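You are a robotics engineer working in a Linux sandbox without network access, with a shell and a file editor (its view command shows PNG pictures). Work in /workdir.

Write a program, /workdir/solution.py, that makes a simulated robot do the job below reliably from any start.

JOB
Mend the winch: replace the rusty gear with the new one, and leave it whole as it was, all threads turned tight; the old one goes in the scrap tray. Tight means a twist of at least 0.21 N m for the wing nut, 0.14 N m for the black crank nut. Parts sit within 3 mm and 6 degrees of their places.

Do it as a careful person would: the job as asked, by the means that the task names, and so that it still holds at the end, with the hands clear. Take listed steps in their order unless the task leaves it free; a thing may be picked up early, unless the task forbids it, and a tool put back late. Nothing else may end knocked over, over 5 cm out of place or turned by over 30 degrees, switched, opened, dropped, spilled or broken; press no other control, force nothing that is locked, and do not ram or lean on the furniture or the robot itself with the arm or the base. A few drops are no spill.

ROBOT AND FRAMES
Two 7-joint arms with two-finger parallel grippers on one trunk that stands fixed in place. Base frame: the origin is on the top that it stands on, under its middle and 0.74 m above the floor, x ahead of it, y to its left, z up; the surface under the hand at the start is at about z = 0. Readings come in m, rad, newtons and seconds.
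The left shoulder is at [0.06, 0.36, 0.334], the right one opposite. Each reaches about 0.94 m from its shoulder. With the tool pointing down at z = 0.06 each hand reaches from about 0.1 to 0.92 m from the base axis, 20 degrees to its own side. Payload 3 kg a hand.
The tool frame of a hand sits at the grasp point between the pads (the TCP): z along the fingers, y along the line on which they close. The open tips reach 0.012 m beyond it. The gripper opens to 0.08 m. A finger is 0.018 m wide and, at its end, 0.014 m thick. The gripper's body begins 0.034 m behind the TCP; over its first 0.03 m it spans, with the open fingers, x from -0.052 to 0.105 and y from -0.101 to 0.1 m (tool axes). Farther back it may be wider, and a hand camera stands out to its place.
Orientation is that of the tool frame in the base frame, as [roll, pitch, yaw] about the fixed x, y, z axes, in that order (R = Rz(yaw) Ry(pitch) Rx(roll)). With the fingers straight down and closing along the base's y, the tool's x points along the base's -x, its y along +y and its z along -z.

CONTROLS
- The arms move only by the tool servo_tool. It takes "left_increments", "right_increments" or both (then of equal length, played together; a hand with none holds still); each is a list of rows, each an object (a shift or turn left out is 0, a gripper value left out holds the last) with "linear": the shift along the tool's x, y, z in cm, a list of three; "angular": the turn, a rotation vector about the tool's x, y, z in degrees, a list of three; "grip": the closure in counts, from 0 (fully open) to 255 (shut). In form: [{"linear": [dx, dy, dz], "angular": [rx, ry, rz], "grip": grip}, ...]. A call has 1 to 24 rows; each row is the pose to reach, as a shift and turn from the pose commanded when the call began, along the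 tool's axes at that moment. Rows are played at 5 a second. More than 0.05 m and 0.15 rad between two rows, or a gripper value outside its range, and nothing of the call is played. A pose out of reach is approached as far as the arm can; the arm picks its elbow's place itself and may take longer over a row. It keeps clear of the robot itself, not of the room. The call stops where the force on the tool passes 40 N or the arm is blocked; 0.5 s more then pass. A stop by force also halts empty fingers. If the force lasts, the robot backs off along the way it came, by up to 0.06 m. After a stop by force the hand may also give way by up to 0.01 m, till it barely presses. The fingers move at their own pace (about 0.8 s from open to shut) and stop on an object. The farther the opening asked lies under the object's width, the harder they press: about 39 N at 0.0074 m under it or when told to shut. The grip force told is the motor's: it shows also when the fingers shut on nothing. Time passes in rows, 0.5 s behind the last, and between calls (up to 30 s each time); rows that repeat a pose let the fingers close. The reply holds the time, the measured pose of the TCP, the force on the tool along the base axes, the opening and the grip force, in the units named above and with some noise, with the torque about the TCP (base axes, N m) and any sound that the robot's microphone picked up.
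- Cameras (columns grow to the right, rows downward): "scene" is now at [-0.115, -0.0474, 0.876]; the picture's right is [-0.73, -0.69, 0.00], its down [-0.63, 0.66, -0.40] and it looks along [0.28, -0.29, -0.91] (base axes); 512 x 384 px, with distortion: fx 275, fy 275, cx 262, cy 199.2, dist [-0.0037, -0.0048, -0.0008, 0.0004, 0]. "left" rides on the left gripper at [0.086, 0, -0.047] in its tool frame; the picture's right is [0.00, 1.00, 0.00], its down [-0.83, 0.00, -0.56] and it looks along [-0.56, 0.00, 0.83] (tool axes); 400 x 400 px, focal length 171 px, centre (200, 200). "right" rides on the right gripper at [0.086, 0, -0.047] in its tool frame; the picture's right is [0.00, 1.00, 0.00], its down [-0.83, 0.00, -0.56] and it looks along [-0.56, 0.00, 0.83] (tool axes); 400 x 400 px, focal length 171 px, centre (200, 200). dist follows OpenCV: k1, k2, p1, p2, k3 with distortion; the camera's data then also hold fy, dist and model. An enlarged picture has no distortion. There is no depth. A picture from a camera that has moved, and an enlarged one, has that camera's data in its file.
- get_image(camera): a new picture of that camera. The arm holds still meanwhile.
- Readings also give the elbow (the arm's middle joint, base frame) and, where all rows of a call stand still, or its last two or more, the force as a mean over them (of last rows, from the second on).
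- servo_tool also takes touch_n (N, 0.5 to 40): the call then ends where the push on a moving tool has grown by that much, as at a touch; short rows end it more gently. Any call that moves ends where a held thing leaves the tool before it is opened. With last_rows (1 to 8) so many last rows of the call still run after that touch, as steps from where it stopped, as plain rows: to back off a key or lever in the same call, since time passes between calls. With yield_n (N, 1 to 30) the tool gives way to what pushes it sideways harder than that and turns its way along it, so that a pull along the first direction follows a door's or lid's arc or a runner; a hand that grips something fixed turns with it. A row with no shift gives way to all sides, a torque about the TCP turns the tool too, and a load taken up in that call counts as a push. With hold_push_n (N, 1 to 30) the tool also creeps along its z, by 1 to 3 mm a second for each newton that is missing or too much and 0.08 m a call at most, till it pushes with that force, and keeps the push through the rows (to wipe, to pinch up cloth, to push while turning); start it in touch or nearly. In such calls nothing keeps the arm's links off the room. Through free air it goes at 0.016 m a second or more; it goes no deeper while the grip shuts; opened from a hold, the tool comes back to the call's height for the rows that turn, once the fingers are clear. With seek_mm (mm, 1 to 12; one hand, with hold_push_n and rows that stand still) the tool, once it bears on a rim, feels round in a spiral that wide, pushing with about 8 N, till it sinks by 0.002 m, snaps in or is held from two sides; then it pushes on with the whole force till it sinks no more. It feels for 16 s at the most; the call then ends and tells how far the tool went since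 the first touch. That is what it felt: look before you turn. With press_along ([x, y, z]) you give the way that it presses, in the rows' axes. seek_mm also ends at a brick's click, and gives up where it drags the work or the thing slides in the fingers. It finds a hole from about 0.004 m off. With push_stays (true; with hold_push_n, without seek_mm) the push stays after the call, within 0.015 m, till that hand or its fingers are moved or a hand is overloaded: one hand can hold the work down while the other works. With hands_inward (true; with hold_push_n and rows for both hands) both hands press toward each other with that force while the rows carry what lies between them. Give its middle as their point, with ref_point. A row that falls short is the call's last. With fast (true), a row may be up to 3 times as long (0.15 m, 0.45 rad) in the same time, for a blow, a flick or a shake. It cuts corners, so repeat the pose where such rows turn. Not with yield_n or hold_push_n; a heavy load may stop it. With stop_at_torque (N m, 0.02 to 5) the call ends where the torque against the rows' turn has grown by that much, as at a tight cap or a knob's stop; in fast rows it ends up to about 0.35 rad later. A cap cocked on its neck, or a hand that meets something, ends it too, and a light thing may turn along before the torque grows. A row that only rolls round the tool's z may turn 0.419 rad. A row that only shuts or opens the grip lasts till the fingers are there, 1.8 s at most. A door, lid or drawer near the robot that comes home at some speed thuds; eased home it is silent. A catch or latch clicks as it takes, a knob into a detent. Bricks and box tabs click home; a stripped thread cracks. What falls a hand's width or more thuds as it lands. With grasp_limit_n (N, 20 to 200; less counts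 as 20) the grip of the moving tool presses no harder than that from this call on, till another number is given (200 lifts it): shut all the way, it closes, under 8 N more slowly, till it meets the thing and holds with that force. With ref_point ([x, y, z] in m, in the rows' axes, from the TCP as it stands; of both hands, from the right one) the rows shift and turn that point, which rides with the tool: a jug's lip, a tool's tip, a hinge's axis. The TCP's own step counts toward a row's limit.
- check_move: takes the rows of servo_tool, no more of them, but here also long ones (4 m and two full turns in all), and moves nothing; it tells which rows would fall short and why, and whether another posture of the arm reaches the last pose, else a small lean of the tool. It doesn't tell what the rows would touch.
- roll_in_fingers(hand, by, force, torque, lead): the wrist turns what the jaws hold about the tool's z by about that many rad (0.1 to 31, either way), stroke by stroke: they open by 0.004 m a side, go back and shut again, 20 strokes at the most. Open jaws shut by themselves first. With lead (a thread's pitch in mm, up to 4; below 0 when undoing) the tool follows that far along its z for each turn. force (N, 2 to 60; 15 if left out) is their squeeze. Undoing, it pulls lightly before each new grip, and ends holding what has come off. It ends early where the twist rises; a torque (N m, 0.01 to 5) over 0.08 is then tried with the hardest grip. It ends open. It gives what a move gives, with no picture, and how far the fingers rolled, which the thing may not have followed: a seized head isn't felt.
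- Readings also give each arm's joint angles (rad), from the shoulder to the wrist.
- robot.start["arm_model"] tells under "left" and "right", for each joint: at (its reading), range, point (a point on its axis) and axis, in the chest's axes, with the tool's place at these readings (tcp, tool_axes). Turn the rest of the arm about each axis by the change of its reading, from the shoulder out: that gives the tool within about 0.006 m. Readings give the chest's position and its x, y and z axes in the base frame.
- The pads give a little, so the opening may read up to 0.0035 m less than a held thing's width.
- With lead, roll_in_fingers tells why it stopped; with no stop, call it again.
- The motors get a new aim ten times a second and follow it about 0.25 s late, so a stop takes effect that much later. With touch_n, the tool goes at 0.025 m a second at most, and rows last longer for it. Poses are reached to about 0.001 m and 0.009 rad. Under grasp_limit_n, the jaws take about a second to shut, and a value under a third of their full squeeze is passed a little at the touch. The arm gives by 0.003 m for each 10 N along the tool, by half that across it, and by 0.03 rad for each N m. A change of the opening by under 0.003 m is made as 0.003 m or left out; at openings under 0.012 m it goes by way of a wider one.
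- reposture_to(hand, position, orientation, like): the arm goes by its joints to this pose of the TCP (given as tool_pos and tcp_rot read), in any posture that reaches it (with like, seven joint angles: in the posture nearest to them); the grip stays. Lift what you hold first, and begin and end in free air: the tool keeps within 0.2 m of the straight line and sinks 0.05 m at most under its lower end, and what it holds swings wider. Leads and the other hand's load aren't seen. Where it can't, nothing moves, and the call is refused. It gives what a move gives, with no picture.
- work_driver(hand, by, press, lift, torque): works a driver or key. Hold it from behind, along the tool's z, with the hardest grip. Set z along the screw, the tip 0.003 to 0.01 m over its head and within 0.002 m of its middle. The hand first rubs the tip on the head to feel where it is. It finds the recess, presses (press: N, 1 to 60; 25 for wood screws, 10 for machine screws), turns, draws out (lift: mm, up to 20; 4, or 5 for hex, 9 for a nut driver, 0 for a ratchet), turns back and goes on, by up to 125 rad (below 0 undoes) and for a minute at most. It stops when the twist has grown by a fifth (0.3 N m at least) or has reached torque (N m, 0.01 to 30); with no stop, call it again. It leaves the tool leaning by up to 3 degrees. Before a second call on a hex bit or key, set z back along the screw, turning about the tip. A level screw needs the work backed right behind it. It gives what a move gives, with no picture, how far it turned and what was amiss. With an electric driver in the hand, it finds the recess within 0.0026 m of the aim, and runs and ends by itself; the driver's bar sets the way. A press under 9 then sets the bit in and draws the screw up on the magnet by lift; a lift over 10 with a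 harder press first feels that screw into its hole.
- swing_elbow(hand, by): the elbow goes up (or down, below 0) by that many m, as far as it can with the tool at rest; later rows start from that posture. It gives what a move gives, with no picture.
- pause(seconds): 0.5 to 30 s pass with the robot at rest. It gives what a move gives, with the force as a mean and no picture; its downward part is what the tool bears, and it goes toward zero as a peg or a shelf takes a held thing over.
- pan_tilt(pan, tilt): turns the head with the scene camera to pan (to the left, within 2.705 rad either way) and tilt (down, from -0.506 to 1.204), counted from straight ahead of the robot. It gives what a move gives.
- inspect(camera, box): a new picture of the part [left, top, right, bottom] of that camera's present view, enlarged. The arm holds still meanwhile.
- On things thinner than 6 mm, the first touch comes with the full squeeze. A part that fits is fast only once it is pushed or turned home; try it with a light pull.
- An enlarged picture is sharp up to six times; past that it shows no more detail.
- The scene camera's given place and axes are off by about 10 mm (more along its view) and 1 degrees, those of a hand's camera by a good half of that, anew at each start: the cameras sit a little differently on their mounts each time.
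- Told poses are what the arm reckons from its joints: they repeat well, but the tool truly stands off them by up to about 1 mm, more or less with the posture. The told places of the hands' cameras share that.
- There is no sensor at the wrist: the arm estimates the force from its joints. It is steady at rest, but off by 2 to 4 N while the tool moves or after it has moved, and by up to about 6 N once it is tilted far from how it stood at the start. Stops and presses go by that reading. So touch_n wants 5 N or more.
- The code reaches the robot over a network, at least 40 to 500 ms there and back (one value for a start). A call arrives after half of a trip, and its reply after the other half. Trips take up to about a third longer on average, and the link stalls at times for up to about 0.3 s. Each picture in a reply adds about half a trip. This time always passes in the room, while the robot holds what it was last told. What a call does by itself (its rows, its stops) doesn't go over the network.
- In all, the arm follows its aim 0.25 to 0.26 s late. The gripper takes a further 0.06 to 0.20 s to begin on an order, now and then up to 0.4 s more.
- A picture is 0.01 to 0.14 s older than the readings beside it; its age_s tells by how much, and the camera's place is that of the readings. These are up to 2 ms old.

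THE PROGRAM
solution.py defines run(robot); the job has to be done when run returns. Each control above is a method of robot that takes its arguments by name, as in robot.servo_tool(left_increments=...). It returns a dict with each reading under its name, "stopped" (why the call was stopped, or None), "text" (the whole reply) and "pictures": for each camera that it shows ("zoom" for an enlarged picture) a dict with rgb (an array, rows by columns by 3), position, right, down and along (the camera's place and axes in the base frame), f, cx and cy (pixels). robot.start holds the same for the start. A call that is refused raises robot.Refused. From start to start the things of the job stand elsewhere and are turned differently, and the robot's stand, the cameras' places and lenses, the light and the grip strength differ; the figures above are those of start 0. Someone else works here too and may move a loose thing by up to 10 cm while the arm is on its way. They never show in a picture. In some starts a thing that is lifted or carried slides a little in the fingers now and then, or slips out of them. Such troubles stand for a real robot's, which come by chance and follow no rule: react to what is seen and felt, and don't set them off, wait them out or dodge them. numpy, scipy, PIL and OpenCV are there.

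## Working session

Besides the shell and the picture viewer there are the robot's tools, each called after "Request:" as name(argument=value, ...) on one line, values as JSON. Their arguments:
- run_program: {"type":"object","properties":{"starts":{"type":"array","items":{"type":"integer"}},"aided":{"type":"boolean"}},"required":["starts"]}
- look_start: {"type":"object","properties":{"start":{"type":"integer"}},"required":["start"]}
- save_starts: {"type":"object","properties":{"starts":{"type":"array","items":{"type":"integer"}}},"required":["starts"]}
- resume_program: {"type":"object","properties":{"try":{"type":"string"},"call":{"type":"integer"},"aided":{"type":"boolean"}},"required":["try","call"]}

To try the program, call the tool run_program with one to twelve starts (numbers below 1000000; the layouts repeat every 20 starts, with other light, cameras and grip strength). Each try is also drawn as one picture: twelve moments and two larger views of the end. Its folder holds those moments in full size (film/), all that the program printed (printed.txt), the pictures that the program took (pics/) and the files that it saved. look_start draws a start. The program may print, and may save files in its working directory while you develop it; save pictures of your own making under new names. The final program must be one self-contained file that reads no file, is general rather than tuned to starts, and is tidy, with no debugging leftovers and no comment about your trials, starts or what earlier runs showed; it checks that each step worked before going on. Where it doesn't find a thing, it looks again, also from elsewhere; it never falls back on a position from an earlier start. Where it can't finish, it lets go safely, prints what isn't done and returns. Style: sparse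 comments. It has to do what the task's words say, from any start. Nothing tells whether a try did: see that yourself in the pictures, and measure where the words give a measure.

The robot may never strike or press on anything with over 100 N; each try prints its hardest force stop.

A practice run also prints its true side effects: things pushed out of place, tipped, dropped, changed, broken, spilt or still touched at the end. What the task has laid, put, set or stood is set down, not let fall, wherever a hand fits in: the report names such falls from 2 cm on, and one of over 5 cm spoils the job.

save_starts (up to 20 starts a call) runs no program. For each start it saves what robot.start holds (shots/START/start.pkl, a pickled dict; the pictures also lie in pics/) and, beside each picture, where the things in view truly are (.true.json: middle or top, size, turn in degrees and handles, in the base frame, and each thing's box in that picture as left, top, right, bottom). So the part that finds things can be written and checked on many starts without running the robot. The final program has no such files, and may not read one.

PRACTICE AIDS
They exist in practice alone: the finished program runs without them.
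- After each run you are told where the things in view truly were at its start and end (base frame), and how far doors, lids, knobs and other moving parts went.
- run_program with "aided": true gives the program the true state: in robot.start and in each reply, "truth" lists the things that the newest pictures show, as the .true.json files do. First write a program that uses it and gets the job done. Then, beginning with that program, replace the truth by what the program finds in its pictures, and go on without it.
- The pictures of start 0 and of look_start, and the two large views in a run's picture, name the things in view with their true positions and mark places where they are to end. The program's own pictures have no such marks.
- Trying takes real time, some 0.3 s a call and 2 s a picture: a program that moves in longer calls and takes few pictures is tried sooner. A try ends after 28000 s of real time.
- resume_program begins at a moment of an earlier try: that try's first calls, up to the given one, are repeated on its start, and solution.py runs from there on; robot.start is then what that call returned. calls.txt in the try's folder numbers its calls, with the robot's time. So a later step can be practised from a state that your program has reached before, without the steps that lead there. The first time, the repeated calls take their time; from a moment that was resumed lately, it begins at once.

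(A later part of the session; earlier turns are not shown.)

View /tmp/m.png

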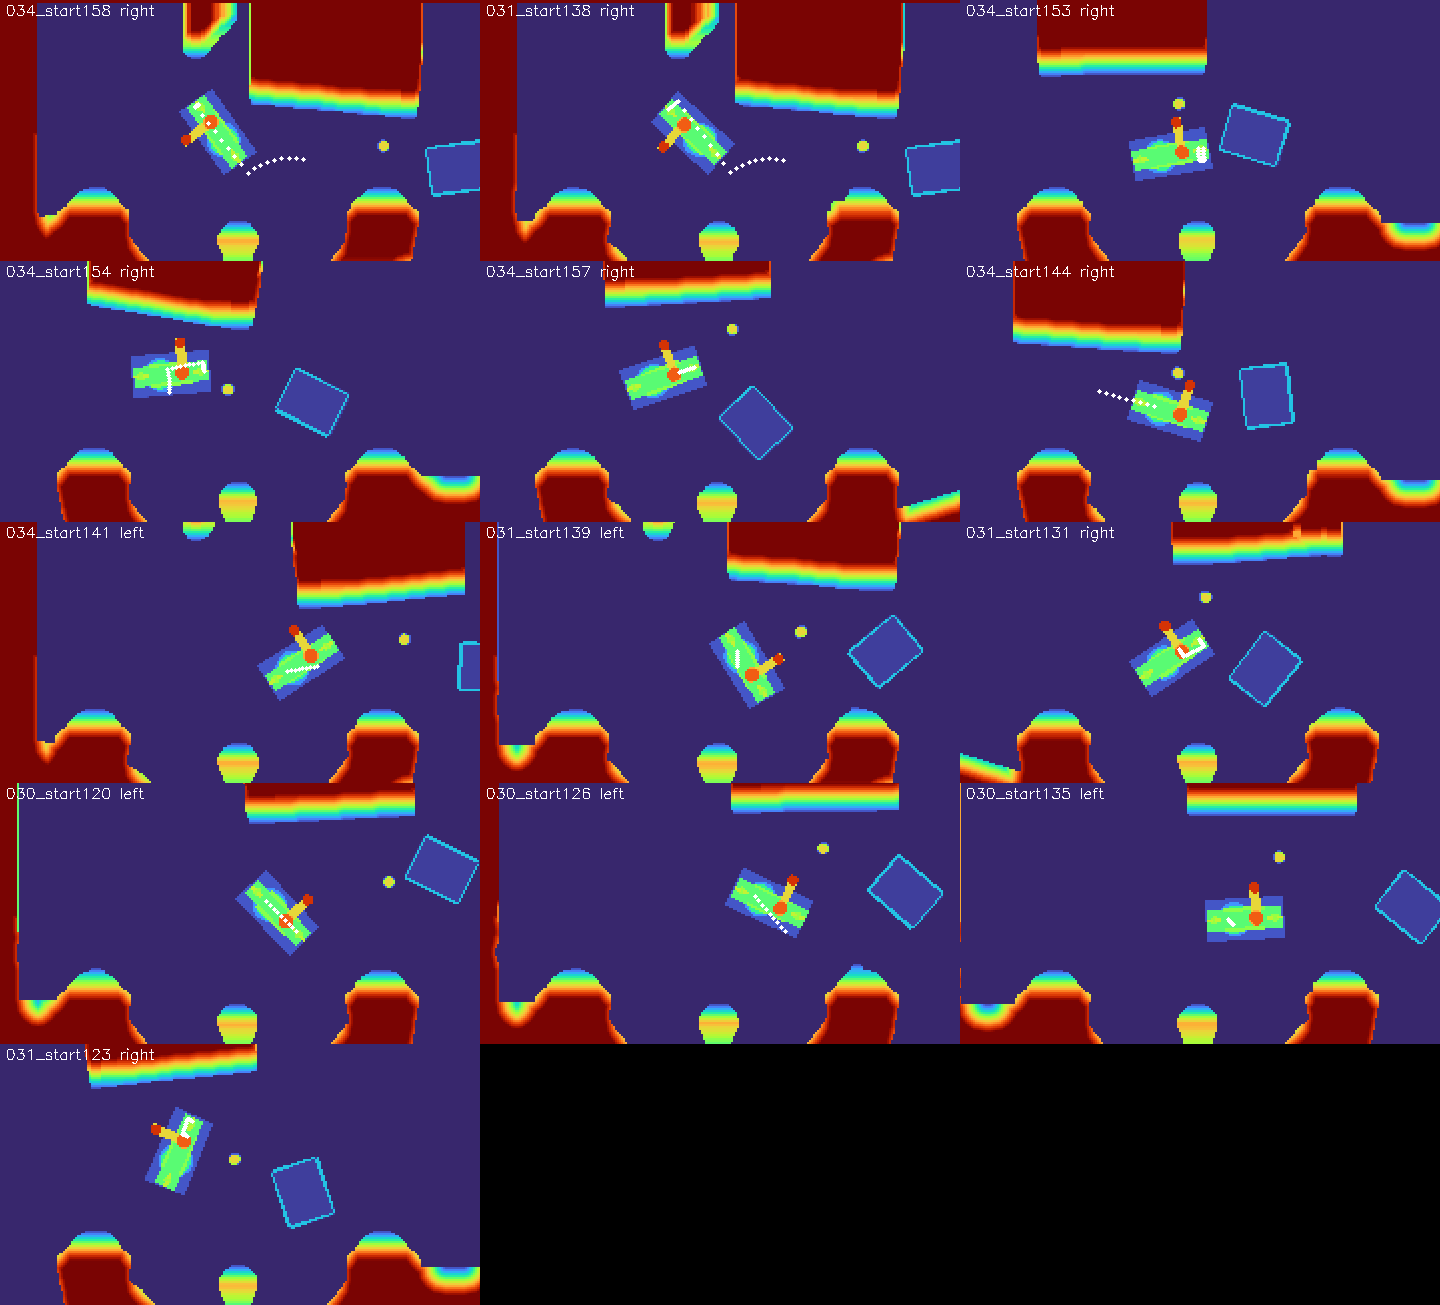

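```bash
cd /workdir; ls; wc -l src/*.py; cat dev/build.sh; cat dev/log.py
```

```text
__pycache__
dev
pics
runs
shots
solution.py
src
start0
  170 src/10_geometry.py
   79 src/20_shapes.py
  231 src/30_vision.py
   98 src/35_colour.py
  239 src/40_arm.py
  177 src/50_things.py
  165 src/60_eyes.py
  254 src/70_hands.py
  377 src/80_job.py
 1790 total
#!/bin/bash
# build.sh [extra files...]: src layers plus extras -> solution.py
cd /workdir; cat src/*.py "$@" > solution.py; python3 -m py_compile solution.py && wc -l solution.py


# ---- development tail: logging and checkpoints ----
import pickle as _pickle, os as _os, traceback as _tb, time as _time
np.set_printoptions(precision=2, suppress=True, linewidth=220)
RESUME = None


class _Log:
    f = None
    calls = 0
    truth = {}
    pic = 0


def log(*a):
    if _Log.f is None:
        _Log.f = open('log.txt', 'w')
    print(*a, file=_Log.f, flush=True)


_print = print


def print(*a, **k):
    if 'file' not in k:
        log('!!', *a)
    _print(*a, **k)


def _pp(T):
    return '[%.1f %.1f %.1f] yaw %.1f lean %.1f' % (*(T[:3, 3] * 1000), math.degrees(heading(T)), math.degrees(lean(T)))


class _Proxy:
    def __init__(self, robot):
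        self._r, self.start, self.Refused = robot, robot.start, robot.Refused

    def __getattr__(self, name):
        def call(**kw):
            r = getattr(self._r, name)(**kw)
            _Log.calls += 1
            side = 'left' if 'left_increments' in kw or kw.get('hand') == 'left' or kw.get('camera') == 'left' else 'right' if name != 'pause' else _Log.side
            _Log.side = side
            opts = {k: (len(v) if k.endswith('increments') else round(v, 3) if isinstance(v, float) else v) for k, v in kw.items()}
            if name == 'pause' and not _Log.every:
                _Log.reply = r
                return r
            s = '  #%d %s %s' % (_Log.calls, name, ' '.join('%s=%s' % (k[:5], v) for k, v in opts.items()))
            if name == 'check_move':
                s += ' ' + r['text'][:160]
            elif side + '_tool_pos' in r and name not in ('inspect', 'get_image'):
                T = pose(r[side + '_tool_pos'], Rotation.from_euler('xyz', r[side + '_tcp_rot']).as_matrix())
                q = r[side + '_joint angles']
                s += ' t%.0f %s f%s tq %.2f w %.1f q3 %.2f q7 %.2f q2 %.2f ey %.2f' % (r['clock'], _pp(T @ FLIP), np.array(r[side + '_ft_force']).round(0), r[side + '_wrist_torque'][2], r[side + '_width'] * 1000, q[2], q[6], q[1], r[side + '_elbow'][1])
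                if r['stopped']:
                    s += ' STOP ' + r['stopped'].replace('the force on the tool changed by as much as was asked', 'touch').replace("the commanded pose now lies on the row's line, as far along as the tool got", 'line').replace('stopped in ', '')[:150]
                s += ''.join(' | ' + l for l in r['text'].split('\n') if not l.startswith(('left', 'right', 'chest', 'head', 'clock', 'stopped', 'truth', 'stops so far')) and l.strip())[:200]
            log(s)
            job = _Log.job
            for arm in job.arms if job and name == 'servo_tool' else ():
                if arm.held and arm.side == side:
                    want = T @ arm.held.in_hand
                    c = arm.held.shape.corners()
                    mid = apply(want, (c.min(0) + c.max(0)) / 2)
                    ts = [t for t in r.get('truth', []) if 'centre' in t and arm.held.name.split()[0] in t['name'] and arm.held.name.split()[-1] == t['name'].split()[-1]]
                    if ts:
                        t = min(ts, key=lambda t: norm(np.array(t['centre']) - mid))
                        d = T[:3, :3].T @ (np.array(t['centre']) - mid) * 1000
                        if norm(d) > 2.5 or abs(t['tilt'] - math.degrees(lean(want))) > 2:
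                            log('        SLID?', t['name'], d.round(1), 'tilt', t['tilt'], 'vs %.1f' % math.degrees(lean(want)))
            seen = {}
            for t in r.get('truth', []):
                if 'centre' in t and any(k in t['name'] for k in ('winch', 'gear', 'nut', 'tray')):
                    seen.setdefault(t['name'], []).append(t)
            for n, ts in seen.items():
                now = ' & '.join('%s y%s t%s z%s' % (t['centre'], t['yaw'], t['tilt'], t['foot_top_z'][0]) for t in ts)
                if now != _Log.truth.get(n) and (name != 'servo_tool' or r['stopped'] or _Log.every):
                    _Log.truth[n] = now
                    log('        T', n, now)
            return r
        return call


_Log.every, _Log.side, _Log.job = False, 'right', None
_match = match


def match(views, shape, poses, *a, **k):
    t = _time.time()
    T, q = _match(views, shape, poses, *a, **k)
    log('     match n%d %s q %.2f (%.1fs)' % (len(shape.edges), _pp(T), q, _time.time() - t))
    return T, q


_support = support


def support(views, shape, T, others=()):
    q = _support(views, shape, T, others)
    if __import__('sys')._getframe(1).f_code.co_name == 'trace_held':
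        log('     nominal q %.2f' % q, _pp(T))
    return q


_reconcile = reconcile


def reconcile(views, shape, poses):
    T = _reconcile(views, shape, poses)
    log('     reconciled', _pp(T), ['%.2f/%.2f' % (_support([v], shape, T), _support([v], v.fingers, v.tool)) for v in views])
    return T


def _trace(cls, name):
    inner = getattr(cls, name)

    def outer(self, *a, **k):
        log('   >', name, *[x.name if isinstance(x, Thing) else x.side if isinstance(x, Arm) else '%.4f' % x if isinstance(x, float) else '' for x in a])
        before = name == 'trace_held' and a[0].held.in_hand
        r = inner(self, *a, **k)
        if name == 'trace_held':
            h = inverse(a[0].held.in_hand) @ FLIP
            d = a[0].held.in_hand @ inverse(before)
            log('     hold', _pp(h), 'slid %s' % r, 'change', d[:3, 3] * 1000, np.degrees(turn_vector(d[:3, :3])), 'world', _pp(a[0].at @ a[0].held.in_hand))
        if name == 'twist':
            log('     twist %.2f at %.0f' % (r, math.degrees(a[0].undone)))
        if name == 'calibrate':
            log('     mount', self.arm.mount.error * 1000, _pp(self.winch.pose))
        if name == 'second_look':
            log('     second %.2f' % r[0], _pp(r[1]))
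        if name in ('choose', 'plan_slide'):
            log('     plan', r and (r[0].side, _pp(r[1] @ FLIP), _pp(r[2])))
        return r
    setattr(cls, name, outer)


for _n in 'choose plan_slide grasp lift set_down trace_held trace_fitted align slide_winch park find recover push_home calibrate twist start_thread on_seat guesses second_look start_over give_up'.split():
    if hasattr(Job, _n):
        _trace(Job, _n)
_do = Job.do


def _state(job):
    import copy
    robot = job.robot
    job.robot = job.arms[0].robot = job.arms[1].robot = None
    mod = __import__('sys').modules
    try:
        return _dump(job)
    finally:
        job.robot = job.arms[0].robot = job.arms[1].robot = robot


class _P(_pickle.Pickler):
    def persistent_id(self, o):
        if isinstance(o, type) and globals().get(o.__name__) is o and o.__name__ in ('Job', 'Arm', 'Mount', 'Bench', 'Shape', 'Thing', 'Part', 'Nut', 'Winch'):
            return o.__name__


class _U(_pickle.Unpickler):
    def persistent_load(self, n):
        return globals()[n]


def _dump(o):
    import io, zlib
    b = io.BytesIO()
    _P(b).dump(o)
    return zlib.compress(b.getvalue())


def _logged_do(self, step, *parts):
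    _Log.step += 1
    _Log.job = self
    if _Log.step <= _Log.skip:
        return
    log('== step', _Log.step, step.__name__, *[p.name for p in parts], 'after call', _Log.calls)
    open('job%02d.bin' % _Log.step, 'wb').write(_state(self))
    return _do(self, step, *parts)


Job.do = _logged_do
_Log.step = _Log.skip = 0
_run, _init = run, Job.__init__


def _resumed_init(self, robot):
    import io, zlib
    self.__dict__.update(_U(io.BytesIO(zlib.decompress(RESUME[0]))).load().__dict__)
    self.robot = self.arms[0].robot = self.arms[1].robot = robot
    _Log.skip, _Log.calls = RESUME[1] - 1, RESUME[2]
    self.tray.shape = tray_shape()
    for a, b in zip([self.old, self.new] + self.stack, [gear('rusty gear', 'rust'), gear('new gear', 'gold'), cover_plate(), wing_nut(-STUD), wing_nut(STUD), crank(), black_nut()]):
        a.__dict__.update({k: v for k, v in b.__dict__.items() if k not in ('pose', 'lost', 'seat', 'in_hand', 'undone')})
    for arm in self.arms:
        arm.bumps = 0
    self.shunned = []
    _Log.job = self


def run(robot):
    if RESUME:
        Job.__init__ = _resumed_init
    try:
        _run(_Proxy(robot))
    except Exception:
        log(_tb.format_exc())
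        print(_tb.format_exc()[-600:])
    print('steps', _Log.step)
```

```bash
cd /workdir; cat src/80_job.py
```

```text
STROKE = PI / 2  # the wrist turns a nut this far to either side of its middle


class Job(Hands):
    def __init__(self, robot):
        super().__init__(robot)
        self.arm = None  # the arm that works on the winch

    def plan_slide(self, places, costs):
        """The easiest arm, hold and place to slide the winch to."""
        winch, overlap, foot, options = self.winch, self.bench.overlap, self.winch.outline()[::6], []
        near, wide = self.heights(winch, margin=0), self.heights(winch, margin=0.035)
        for hold, arm in itertools.product(winch.holds(), self.arms):
            start, ends = winch.pose @ hold, places @ hold
            total = costs + winch.effort(places, hold) + 3 * (arm.strain(start) + arm.strain(ends)) + 0.02 * abs(arm.wrist(start))
            for k in (total + 3 * overlap(wide, ends, BODY).clip(0)).argsort()[:60]:
                way = winch.sweep(places[k], hold)
                if overlap(near, way, foot).max() < 0.002 and overlap(near, way @ hold, BODY).max() < 0:
                    tight = overlap(wide, way, foot).max().clip(0) + overlap(wide, way @ hold, BODY).max().clip(0)
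                    options.append((total[k] + 3 * tight, arm, hold, way))
        for _, arm, hold, way in sorted(options, key=lambda option: option[0])[:80]:
            if self.feasible(arm, arm.strain(way @ hold).max(), way[2::2] @ hold, way[0] @ hold):
                return arm, hold, way[-1]
        raise Stuck('the winch cannot be moved to where it is needed')

    def slide_winch(self, places, costs):
        winch = self.winch
        arm, hold, place = self.plan_slide(places, costs)
        hold = self.grasp(arm, winch, hold)
        arm.held = winch
        arm.follow(winch.sweep(place, hold) @ hold, 0.005, 0.03)
        self.release(arm)
        self.sight(arm, winch)
        if norm((winch.pose - place)[:2, 3]) > 0.015 or abs(heading(inverse(place) @ winch.pose)) > 0.15:
            raise Setback('the winch did not follow the hand')

    def make_room(self):
        """Chooses the arm for the work; a winch that stands too near the robot is slid clear of it."""
        now = self.winch.pose
        pins = np.array([[-STUD, 0, 0], [STUD, 0, 0], [SPINDLE, 0, 0]])
        swept = np.concatenate([pin + 0.11 * circle(16) + 0.105 * Z for pin in pins])

        def awkward(arm, places):
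            crowding = arm.crowding(pins @ places[:, :3, :3].transpose(0, 2, 1) + places[:, None, :3, 3]).max(1)
            return crowding + self.bench.overlap(self.heights(self.winch, margin=0.005), places, swept).clip(0)

        def errands(arm):
            return sum(0.01 * (arm.crowding(thing.pose[:3, 3]) > 0.01) for thing in (self.new, self.tray))

        self.arm = min(self.arms, key=lambda arm: awkward(arm, now[None])[0] + errands(arm))
        if awkward(self.arm, now[None])[0] > 0.015:
            places = np.array([moved(T, shift) for T in turned(now, np.linspace(-1.2, 1.2, 13)) for shift in grid(0.25, 0.0125)])
            places = places[np.min([arm.crowding(places[:, :3, 3]) for arm in self.arms], 0) < 0.01]
            costs = np.min([20 * awkward(arm, places) + errands(arm) for arm in self.arms], 0) + np.linalg.norm((places - now)[:, :3, 3], axis=1)
            costs += 20 * self.bench.overlap(self.heights(self.winch, margin=0.025), places, self.winch.outline()[::6]).clip(0)
            self.slide_winch(places, costs)
            self.arm = min(self.arms, key=lambda arm: awkward(arm, self.winch.pose[None])[0] + errands(arm))

    def put_back(self):
        off = inverse(self.origin) @ self.winch.pose
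        if norm(off[:2, 3]) > 0.025 or abs(heading(off)) > 0.3:
            misses = grid(0.01, 0.005, (X, Y, 10 * Z))
            self.slide_winch(np.array([self.origin @ level([x, y, 0], yaw) for x, y, yaw in misses]), abs(misses) @ [3, 3, 0.3])

    def calibrate(self):
        """Fits the camera's mount and the winch to close pictures from three sides."""
        arm, winch, views, poses = self.arm, self.winch, [], []
        for wrist in (-1.7, 0, 1.7):
            self.travel(arm, arm.over(winch.pose[:3, 3] + 0.15 * Z, wrist), 0.04)
            views.append(arm.look(np.r_[winch.corners(), apply(arm.at, fingertips(arm.width))], 0.02))
            self.trace(views[-1], winch)
            poses.append(fit(views[-1:], winch.shape, winch.pose, (0.01, 0.01, 0.01, 0.03, 0.03, 0.2)))
        if max(norm((T - poses[0])[:3, 3]) for T in poses) > 0.015:
            raise Setback('the winch has moved')
        T = reconcile(views, winch.shape, poses)
        arm.mount.error[:3] += T[2, 3] * arm.mount.told[2, :3]
        winch.pose = level(T[:3, 3] * [1, 1, 0], heading(T))
        for part in [self.crank] + self.wings:
            self.trace_fitted(views[-1], part)
        self.crank.seat = winch.fitted[self.crank]

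    def on_axis(self, nut, wrist, height):
        """The tool's pose on a nut that stands that high over its seat."""
        return self.arm.over(apply(self.winch.pose @ nut.seat, nut.grip + height * Z), wrist)

    def spiral(self, nut, start, end, swing, lift=0.0):
        """Poses that turn the hand about the nut's axis and follow its thread."""
        wrists = np.linspace(start, end, 1 + min(24, max(1, math.ceil(abs(end - start) / swing))))[1:]
        return [self.on_axis(nut, wrist, nut.height(wrist - start) + lift) for wrist in wrists]

    def note(self, nut, angle, wrist):
        nut.undone += angle
        seat = inverse(self.winch.pose) @ self.on_axis(nut, wrist, nut.height()) @ inverse(hand(nut.grip, 0))
        self.winch.take(nut, seat)

    def turn_nut(self, nut, start, end, swing=0.32, **options):
        """Turns a nut with the fingers as they are; gives the wrist's angle reached, and whether the twist stopped it."""
        arm = self.arm
        lead = math.copysign(nut.play * (arm.width > nut.width + 0.005), end - start)
        stopped = arm.play(self.spiral(nut, arm.wrist(arm.goal), end + lead, swing), **options)
        reached = np.clip(arm.wrist(arm.goal) - lead, min(start, end), max(start, end))
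        self.note(nut, reached - start, reached)
        if stopped and 'torque' not in stopped:
            raise Setback('the hand was stopped on the %s' % nut.name)
        return reached, bool(stopped)

    def regrip(self, nut, start, end):
        """Lets the nut go, turns back and takes it again for driving."""
        arm, height = self.arm, nut.height()
        rows = [(wrist, 0) for wrist in np.linspace(arm.wrist(arm.goal), start, 3)[1:]]
        rows += [(wrist, nut.hop) for wrist in np.linspace(start, end, 9)]
        rows += [(end, share * nut.hop) for share in (0.6, 0.3, 0, 0)]
        poses = [self.on_axis(nut, wrist, height + above) for wrist, above in rows]
        stopped = arm.play(poses, {1: nut.opening, len(rows) - 1: nut.driving})
        if stopped or (arm.at - arm.goal)[2, 3] > 0.002 and arm.force[2] > 4 or not (nut.driving or arm.grips(nut.width)):
            raise Setback('the fingers missed the %s' % nut.name)

    def comes_off(self):
        """Tells by a light pull whether the nut in the fingers is free."""
        arm = self.arm
        start, z = arm.goal, arm.at[2, 3]
        for height in (0.003, 0.005):
            arm.play([moved(start, (z - start[2, 3] + height) * Z)] * 2)
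            if arm.at[2, 3] - z < height - 0.002:
                arm.play([start])
                return False
        return True

    def grasp_nut(self, nut, wrist):
        """Takes a nut on its thread with the wrist as near to that angle as it goes; gives the angle."""
        arm, holds = self.arm, nut.holds()
        angles = [arm.wrist(self.where(nut) @ hold) for hold in holds]
        self.grasp(arm, nut, holds[np.argmin([abs(angle - wrist) + 10 * (abs(angle) > 2.4) for angle in angles])])
        return arm.wrist(arm.at)

    def unscrew(self, nut):
        """Runs a nut up its thread, and keeps hold of it for the last turn."""
        arm = self.arm
        wrist = self.grasp_nut(nut, -STROKE)
        while nut.undone < 2 * THREAD:
            self.turn_nut(nut, wrist, STROKE)
            if nut.undone > 0.9 * THREAD and arm.grips(nut.width) and self.comes_off():
                nut.in_hand = inverse(hand(nut.grip, 0))
                return self.lift(arm, nut)
            if nut.driving and nut.undone + PI > 0.9 * THREAD:
                arm.jaws(nut.opening + 0.005)
                wrist = self.grasp_nut(nut, -STROKE)
            else:
                wrist = -STROKE
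                self.regrip(nut, STROKE, wrist)
        raise Stuck('the %s does not come off' % nut.name)

    def take_off(self, part):
        if isinstance(part, Nut) and part in self.winch.fitted:
            self.unscrew(part)
        if part in self.winch.fitted or self.arm.held:
            self.park(part, [self.arm], [self.arm])

    def in_tray(self, part):
        return part in self.loose() and (abs(apply(inverse(self.tray.pose) @ part.pose, part.shape.corners()))[:, :2] < [0.078, 0.063]).all()

    def tray_plan(self, arms, anyhow):
        shifts = grid(0.03, 0.015) * [1.5, 1, 1]
        stance = self.old.stances(anyhow)[0]
        places = np.array([self.tray.pose @ level(shift + 0.004 * Z, yaw) @ stance for shift in shifts for yaw in np.arange(12) * PI / 6])
        return self.choose(self.old, places, np.repeat(np.linalg.norm(shifts, axis=1), 12), arms, anyhow)

    def scrap(self):
        """Takes the rusty gear to the tray, by way of the bench if one hand can't do it."""
        old, tray = self.old, self.tray
        if self.in_tray(old):
            return
        plan = self.tray_plan([self.arm], False)
        if not plan and (old in self.winch.fitted or self.arm.held):
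            self.park(old, [self.arm], {self.arm, min(self.arms, key=lambda arm: arm.crowding(tray.pose[:3, 3]))})
        plan = plan or self.tray_plan(self.arms, True)
        if not plan:
            self.park(old, self.arms, self.arms)
            raise Setback('the scrap tray is hard to reach')
        arm, place = plan[0], inverse(tray.pose) @ self.take_up(old, plan)
        self.travel(arm, moved(tray.pose @ place, 0.05 * Z) @ inverse(old.in_hand))
        self.trace(arm.look(tray.corners(), 0.025), tray)
        self.set_down(arm, tray.pose @ place)
        if not self.in_tray(old):
            raise Setback('the rusty gear is not in the tray')

    def fetch(self, part, seats):
        """Picks a part up; gives the one of these seats that suits the wrist best."""
        for _ in range(5):
            places = np.array([self.winch.pose @ seat for seat in seats])
            plan = not part.fallen() and self.choose(part, places, np.zeros(len(places)), [self.arm], seats=True)
            if plan and plan[0] is self.arm:
                return inverse(self.winch.pose) @ self.take_up(part, plan)
            self.park(part, self.arms, [self.arm] if self.arm.crowding(self.where(part)[:3, 3]) < 0.01 else self.arms)
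        raise Stuck('the %s cannot be taken in the way it has to be fitted' % part.name)

    def align(self, part, seat, height):
        """Brings the held part that high over its seat, after a look at both."""
        arm, winch = self.arm, self.winch

        def over(above):
            return winch.pose @ moved(seat, (height + above) * Z) @ inverse(part.in_hand)

        aside = 0.1 * winch.pose[:3, 1] * (part is self.plate)  # the plate would hide the winch
        self.travel(arm, min((moved(over(0.022), sign * aside) for sign in (-1, 1)), key=lambda T: arm.strain(T) + 0.1 * T[0, 3]))
        self.trace(arm.look(winch.corners(), 0.025), winch)
        self.go(arm, over(0.022))
        if self.trace_held(arm):
            arm.move(over(0.022))
        if max(arm.lower(over(0.01)), arm.lower(over(0))) > 0.003:
            self.start_over(part, 'met something over the winch')

    def start_over(self, part, reason):
        """Takes the held part back to the bench, to be gripped afresh."""
        self.lift(self.arm, part)
        self.park(part, [self.arm], [self.arm])
        raise Setback('the %s %s' % (part.name, reason))

    def push_home(self, part, place):
        """Lowers the held part onto its place. Where it catches, it is rubbed round under a light push, then tried a little turned."""
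        arm = self.arm
        sizes = np.r_[np.linspace(0.001, 0.003, 21), 0.002, 0, 0]
        shifts = sizes[:, None] * [turn(0.75 * k * Z)[0] for k in range(24)]
        homes = [place @ level(0 * Z, k * 0.0006 / part.lever) @ inverse(part.in_hand) for k in (0, 1, -1, 2, -2, 0)]
        for home, following in zip(homes, homes[1:]):
            for rubbed in (False, True):
                if arm.lower(moved(home, -0.004 * Z)) < 0.006:
                    if home is not homes[0]:
                        arm.play([homes[0]])
                    return
                if not rubbed:
                    arm.play([moved(arm.goal, shift) for shift in shifts], hold_push_n=4)
                    arm.goal = moved(arm.goal, (arm.at - arm.goal)[2, 3] * Z)
                arm.rise(arm.at[2, 3] + 0.002)
            arm.follow([moved(following, (arm.goal - following)[2, 3] * Z)])
        self.start_over(part, 'does not go home')

    def is_home(self, part):
        return part in self.winch.fitted and (self.winch.fitted[part] - part.seat)[2, 3] < 0.003

    def put_on(self, part):
        arm, winch = self.arm, self.winch
        seat = level(part.seat[:3, 3], heading(self.crank.seat) if part in (self.crank, self.new) else 0)
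        if self.is_home(part) and abs(wrap(heading(winch.fitted[part]) - heading(seat), part.period)) < 0.08:
            return
        seat = self.fetch(part, turned(seat, np.arange(0, 6, part.period)))
        self.align(part, seat, PIN_TOP + 0.002 - seat[2, 3])
        self.push_home(part, winch.pose @ seat)
        self.release(arm)
        winch.take(part, seat)
        self.sight(arm, part)
        if not self.is_home(part):
            raise Setback('the %s is not home' % part.name)

    def start_thread(self, nut):
        """Sets a nut on its thread and gives it the first half turn."""
        arm = self.arm
        nut.undone = THREAD
        self.fetch(nut, turned(nut.seat, np.arange(0, 6, nut.period or PI / 6)))
        hold = hand(nut.grip, hand_yaw(inverse(nut.in_hand)))
        self.align(nut, inverse(self.winch.pose) @ self.on_axis(nut, STROKE, 0) @ inverse(hold), nut.height() + 0.004)
        skew = inverse(nut.in_hand @ hold)
        lift = arm.lower(self.on_axis(nut, STROKE, 0) @ skew, 5) - nut.height() - 0.001
        arm.play([T @ skew for T in self.spiral(nut, STROKE, STROKE, 1, lift) + self.spiral(nut, STROKE, -STROKE, 0.2, lift)])
        if self.comes_off():
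            self.start_over(nut, 'did not catch the thread')
        arm.held = None
        self.note(nut, -2 * STROKE, -STROKE)

    def square_up(self, nut, wrist):
        """Shuts the fingers flat on a nut that stands at that angle of the wrist."""
        arm = self.arm
        if abs(arm.wrist(arm.goal) - wrist) > 0.02:
            arm.play(self.spiral(nut, arm.wrist(arm.goal), wrist, 0.2))
        arm.jaws(0)
        if not arm.grips(nut.width + 0.002):
            raise Setback('the fingers missed the %s' % nut.name)

    def twist(self, nut):
        """How hard the fingers twist the nut: the change of the wrist's reading as they let go."""
        arm = self.arm
        arm.rest()
        loaded = arm.twist
        arm.jaws(nut.opening + 0.005)
        arm.rest()
        return loaded - arm.twist

    def screw_on(self, nut):
        """Runs a nut down its thread, and tightens it in small steps until the measured twist is ample."""
        arm, wanted = self.arm, nut.tight + 0.12
        if nut in self.winch.fitted and nut.undone > THREAD - STROKE:
            self.unscrew(nut)
        if nut in self.winch.fitted:
            wrist = self.grasp_nut(nut, STROKE)
            arm.jaws(nut.driving)
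        else:
            self.start_thread(nut)
            wrist = -STROKE
        twists, stopped = [0.0], False
        while min(twists[-2:]) < wanted and twists[-1] < wanted + 0.12:
            if nut.undone < -THREAD / 2:
                raise Stuck('the %s does not get tight' % nut.name)
            if wrist < 0.1 - STROKE:
                self.regrip(nut, wrist, wrist + PI)
                wrist += PI
            if nut.undone > 0.5 and twists[-1] < 0.1 and not stopped:
                if arm.width > nut.opening + 0.002:
                    arm.jaws(nut.driving)
                wrist, stopped = self.turn_nut(nut, wrist, max(wrist - nut.undone + 0.3, -STROKE), stop_at_torque=0.45)
            else:
                self.square_up(nut, wrist)
                step = 0.05 if stopped else 0.04 + 0.5 * (wanted - np.clip(twists[-1], 0, wanted))
                wrist, stopped = self.turn_nut(nut, wrist, wrist - step, 0.06)
                twists.append(self.twist(nut))
        arm.rise(arm.goal[2, 3] + 0.03)
        if nut.undone > THREAD / 3:
            self.unscrew(nut)
            self.start_over(nut, 'jammed on its thread')

    def steps(self):
        """What is to be done, in order: the words for it, the method and its arguments."""
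        steps = [('find the things', self.survey), ('make room', self.make_room), ('measure the winch', self.calibrate)]
        steps += [('take the %s off' % part.name, self.take_off, part) for part in self.stack[::-1]]
        steps += [('scrap the rusty gear', self.scrap)]
        steps += [('fit the %s' % part.name, self.screw_on if isinstance(part, Nut) else self.put_on, part) for part in [self.new] + self.stack]
        return steps + [('put the winch back', self.put_back), ('clear the hands', self.make_way)]

    def recover(self):
        """Gets the hands clear, and finds what was lost."""
        for arm in self.arms:
            arm.goal = arm.at
            if arm.held is self.winch or not arm.held and arm.at[2, 3] < OVER:
                arm.let_go(0.006)
                arm.rise(OVER)
            elif arm.held:
                self.lift(arm, arm.held)
        for thing in self.loose():
            if thing.lost:
                self.find(thing)

    def do(self, step, *parts):
        for attempt in range(8):
            try:
                if attempt:
                    self.recover()
                return step(*parts)
            except (Setback, self.robot.Refused) as trouble:
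                print('Trying again:', trouble)
        raise Stuck('too many setbacks')

    def give_up(self):
        """Puts down what the hands hold, and takes them away."""
        for arm in self.arms:
            if arm.held not in (None, self.winch):
                with contextlib.suppress(Setback, Stuck, self.robot.Refused):
                    self.lift(arm, arm.held)
                    self.park(arm.held, [arm], [arm])
            with contextlib.suppress(Setback, self.robot.Refused):
                if arm.held:
                    arm.lower(moved(arm.goal, -arm.goal[2, 3] * Z))
                arm.let_go(GAP)
                arm.rise(HIGH)


def run(robot):
    job = Job(robot)
    steps = job.steps()
    for k, (_, *step) in enumerate(steps):
        try:
            job.do(*step)
        except Stuck as trouble:
            job.give_up()
            print('Stopped: %s. Not done: %s.' % (trouble, ', '.join(words for words, *_ in steps[k:])))
            return
    print('The winch is mended.')
```

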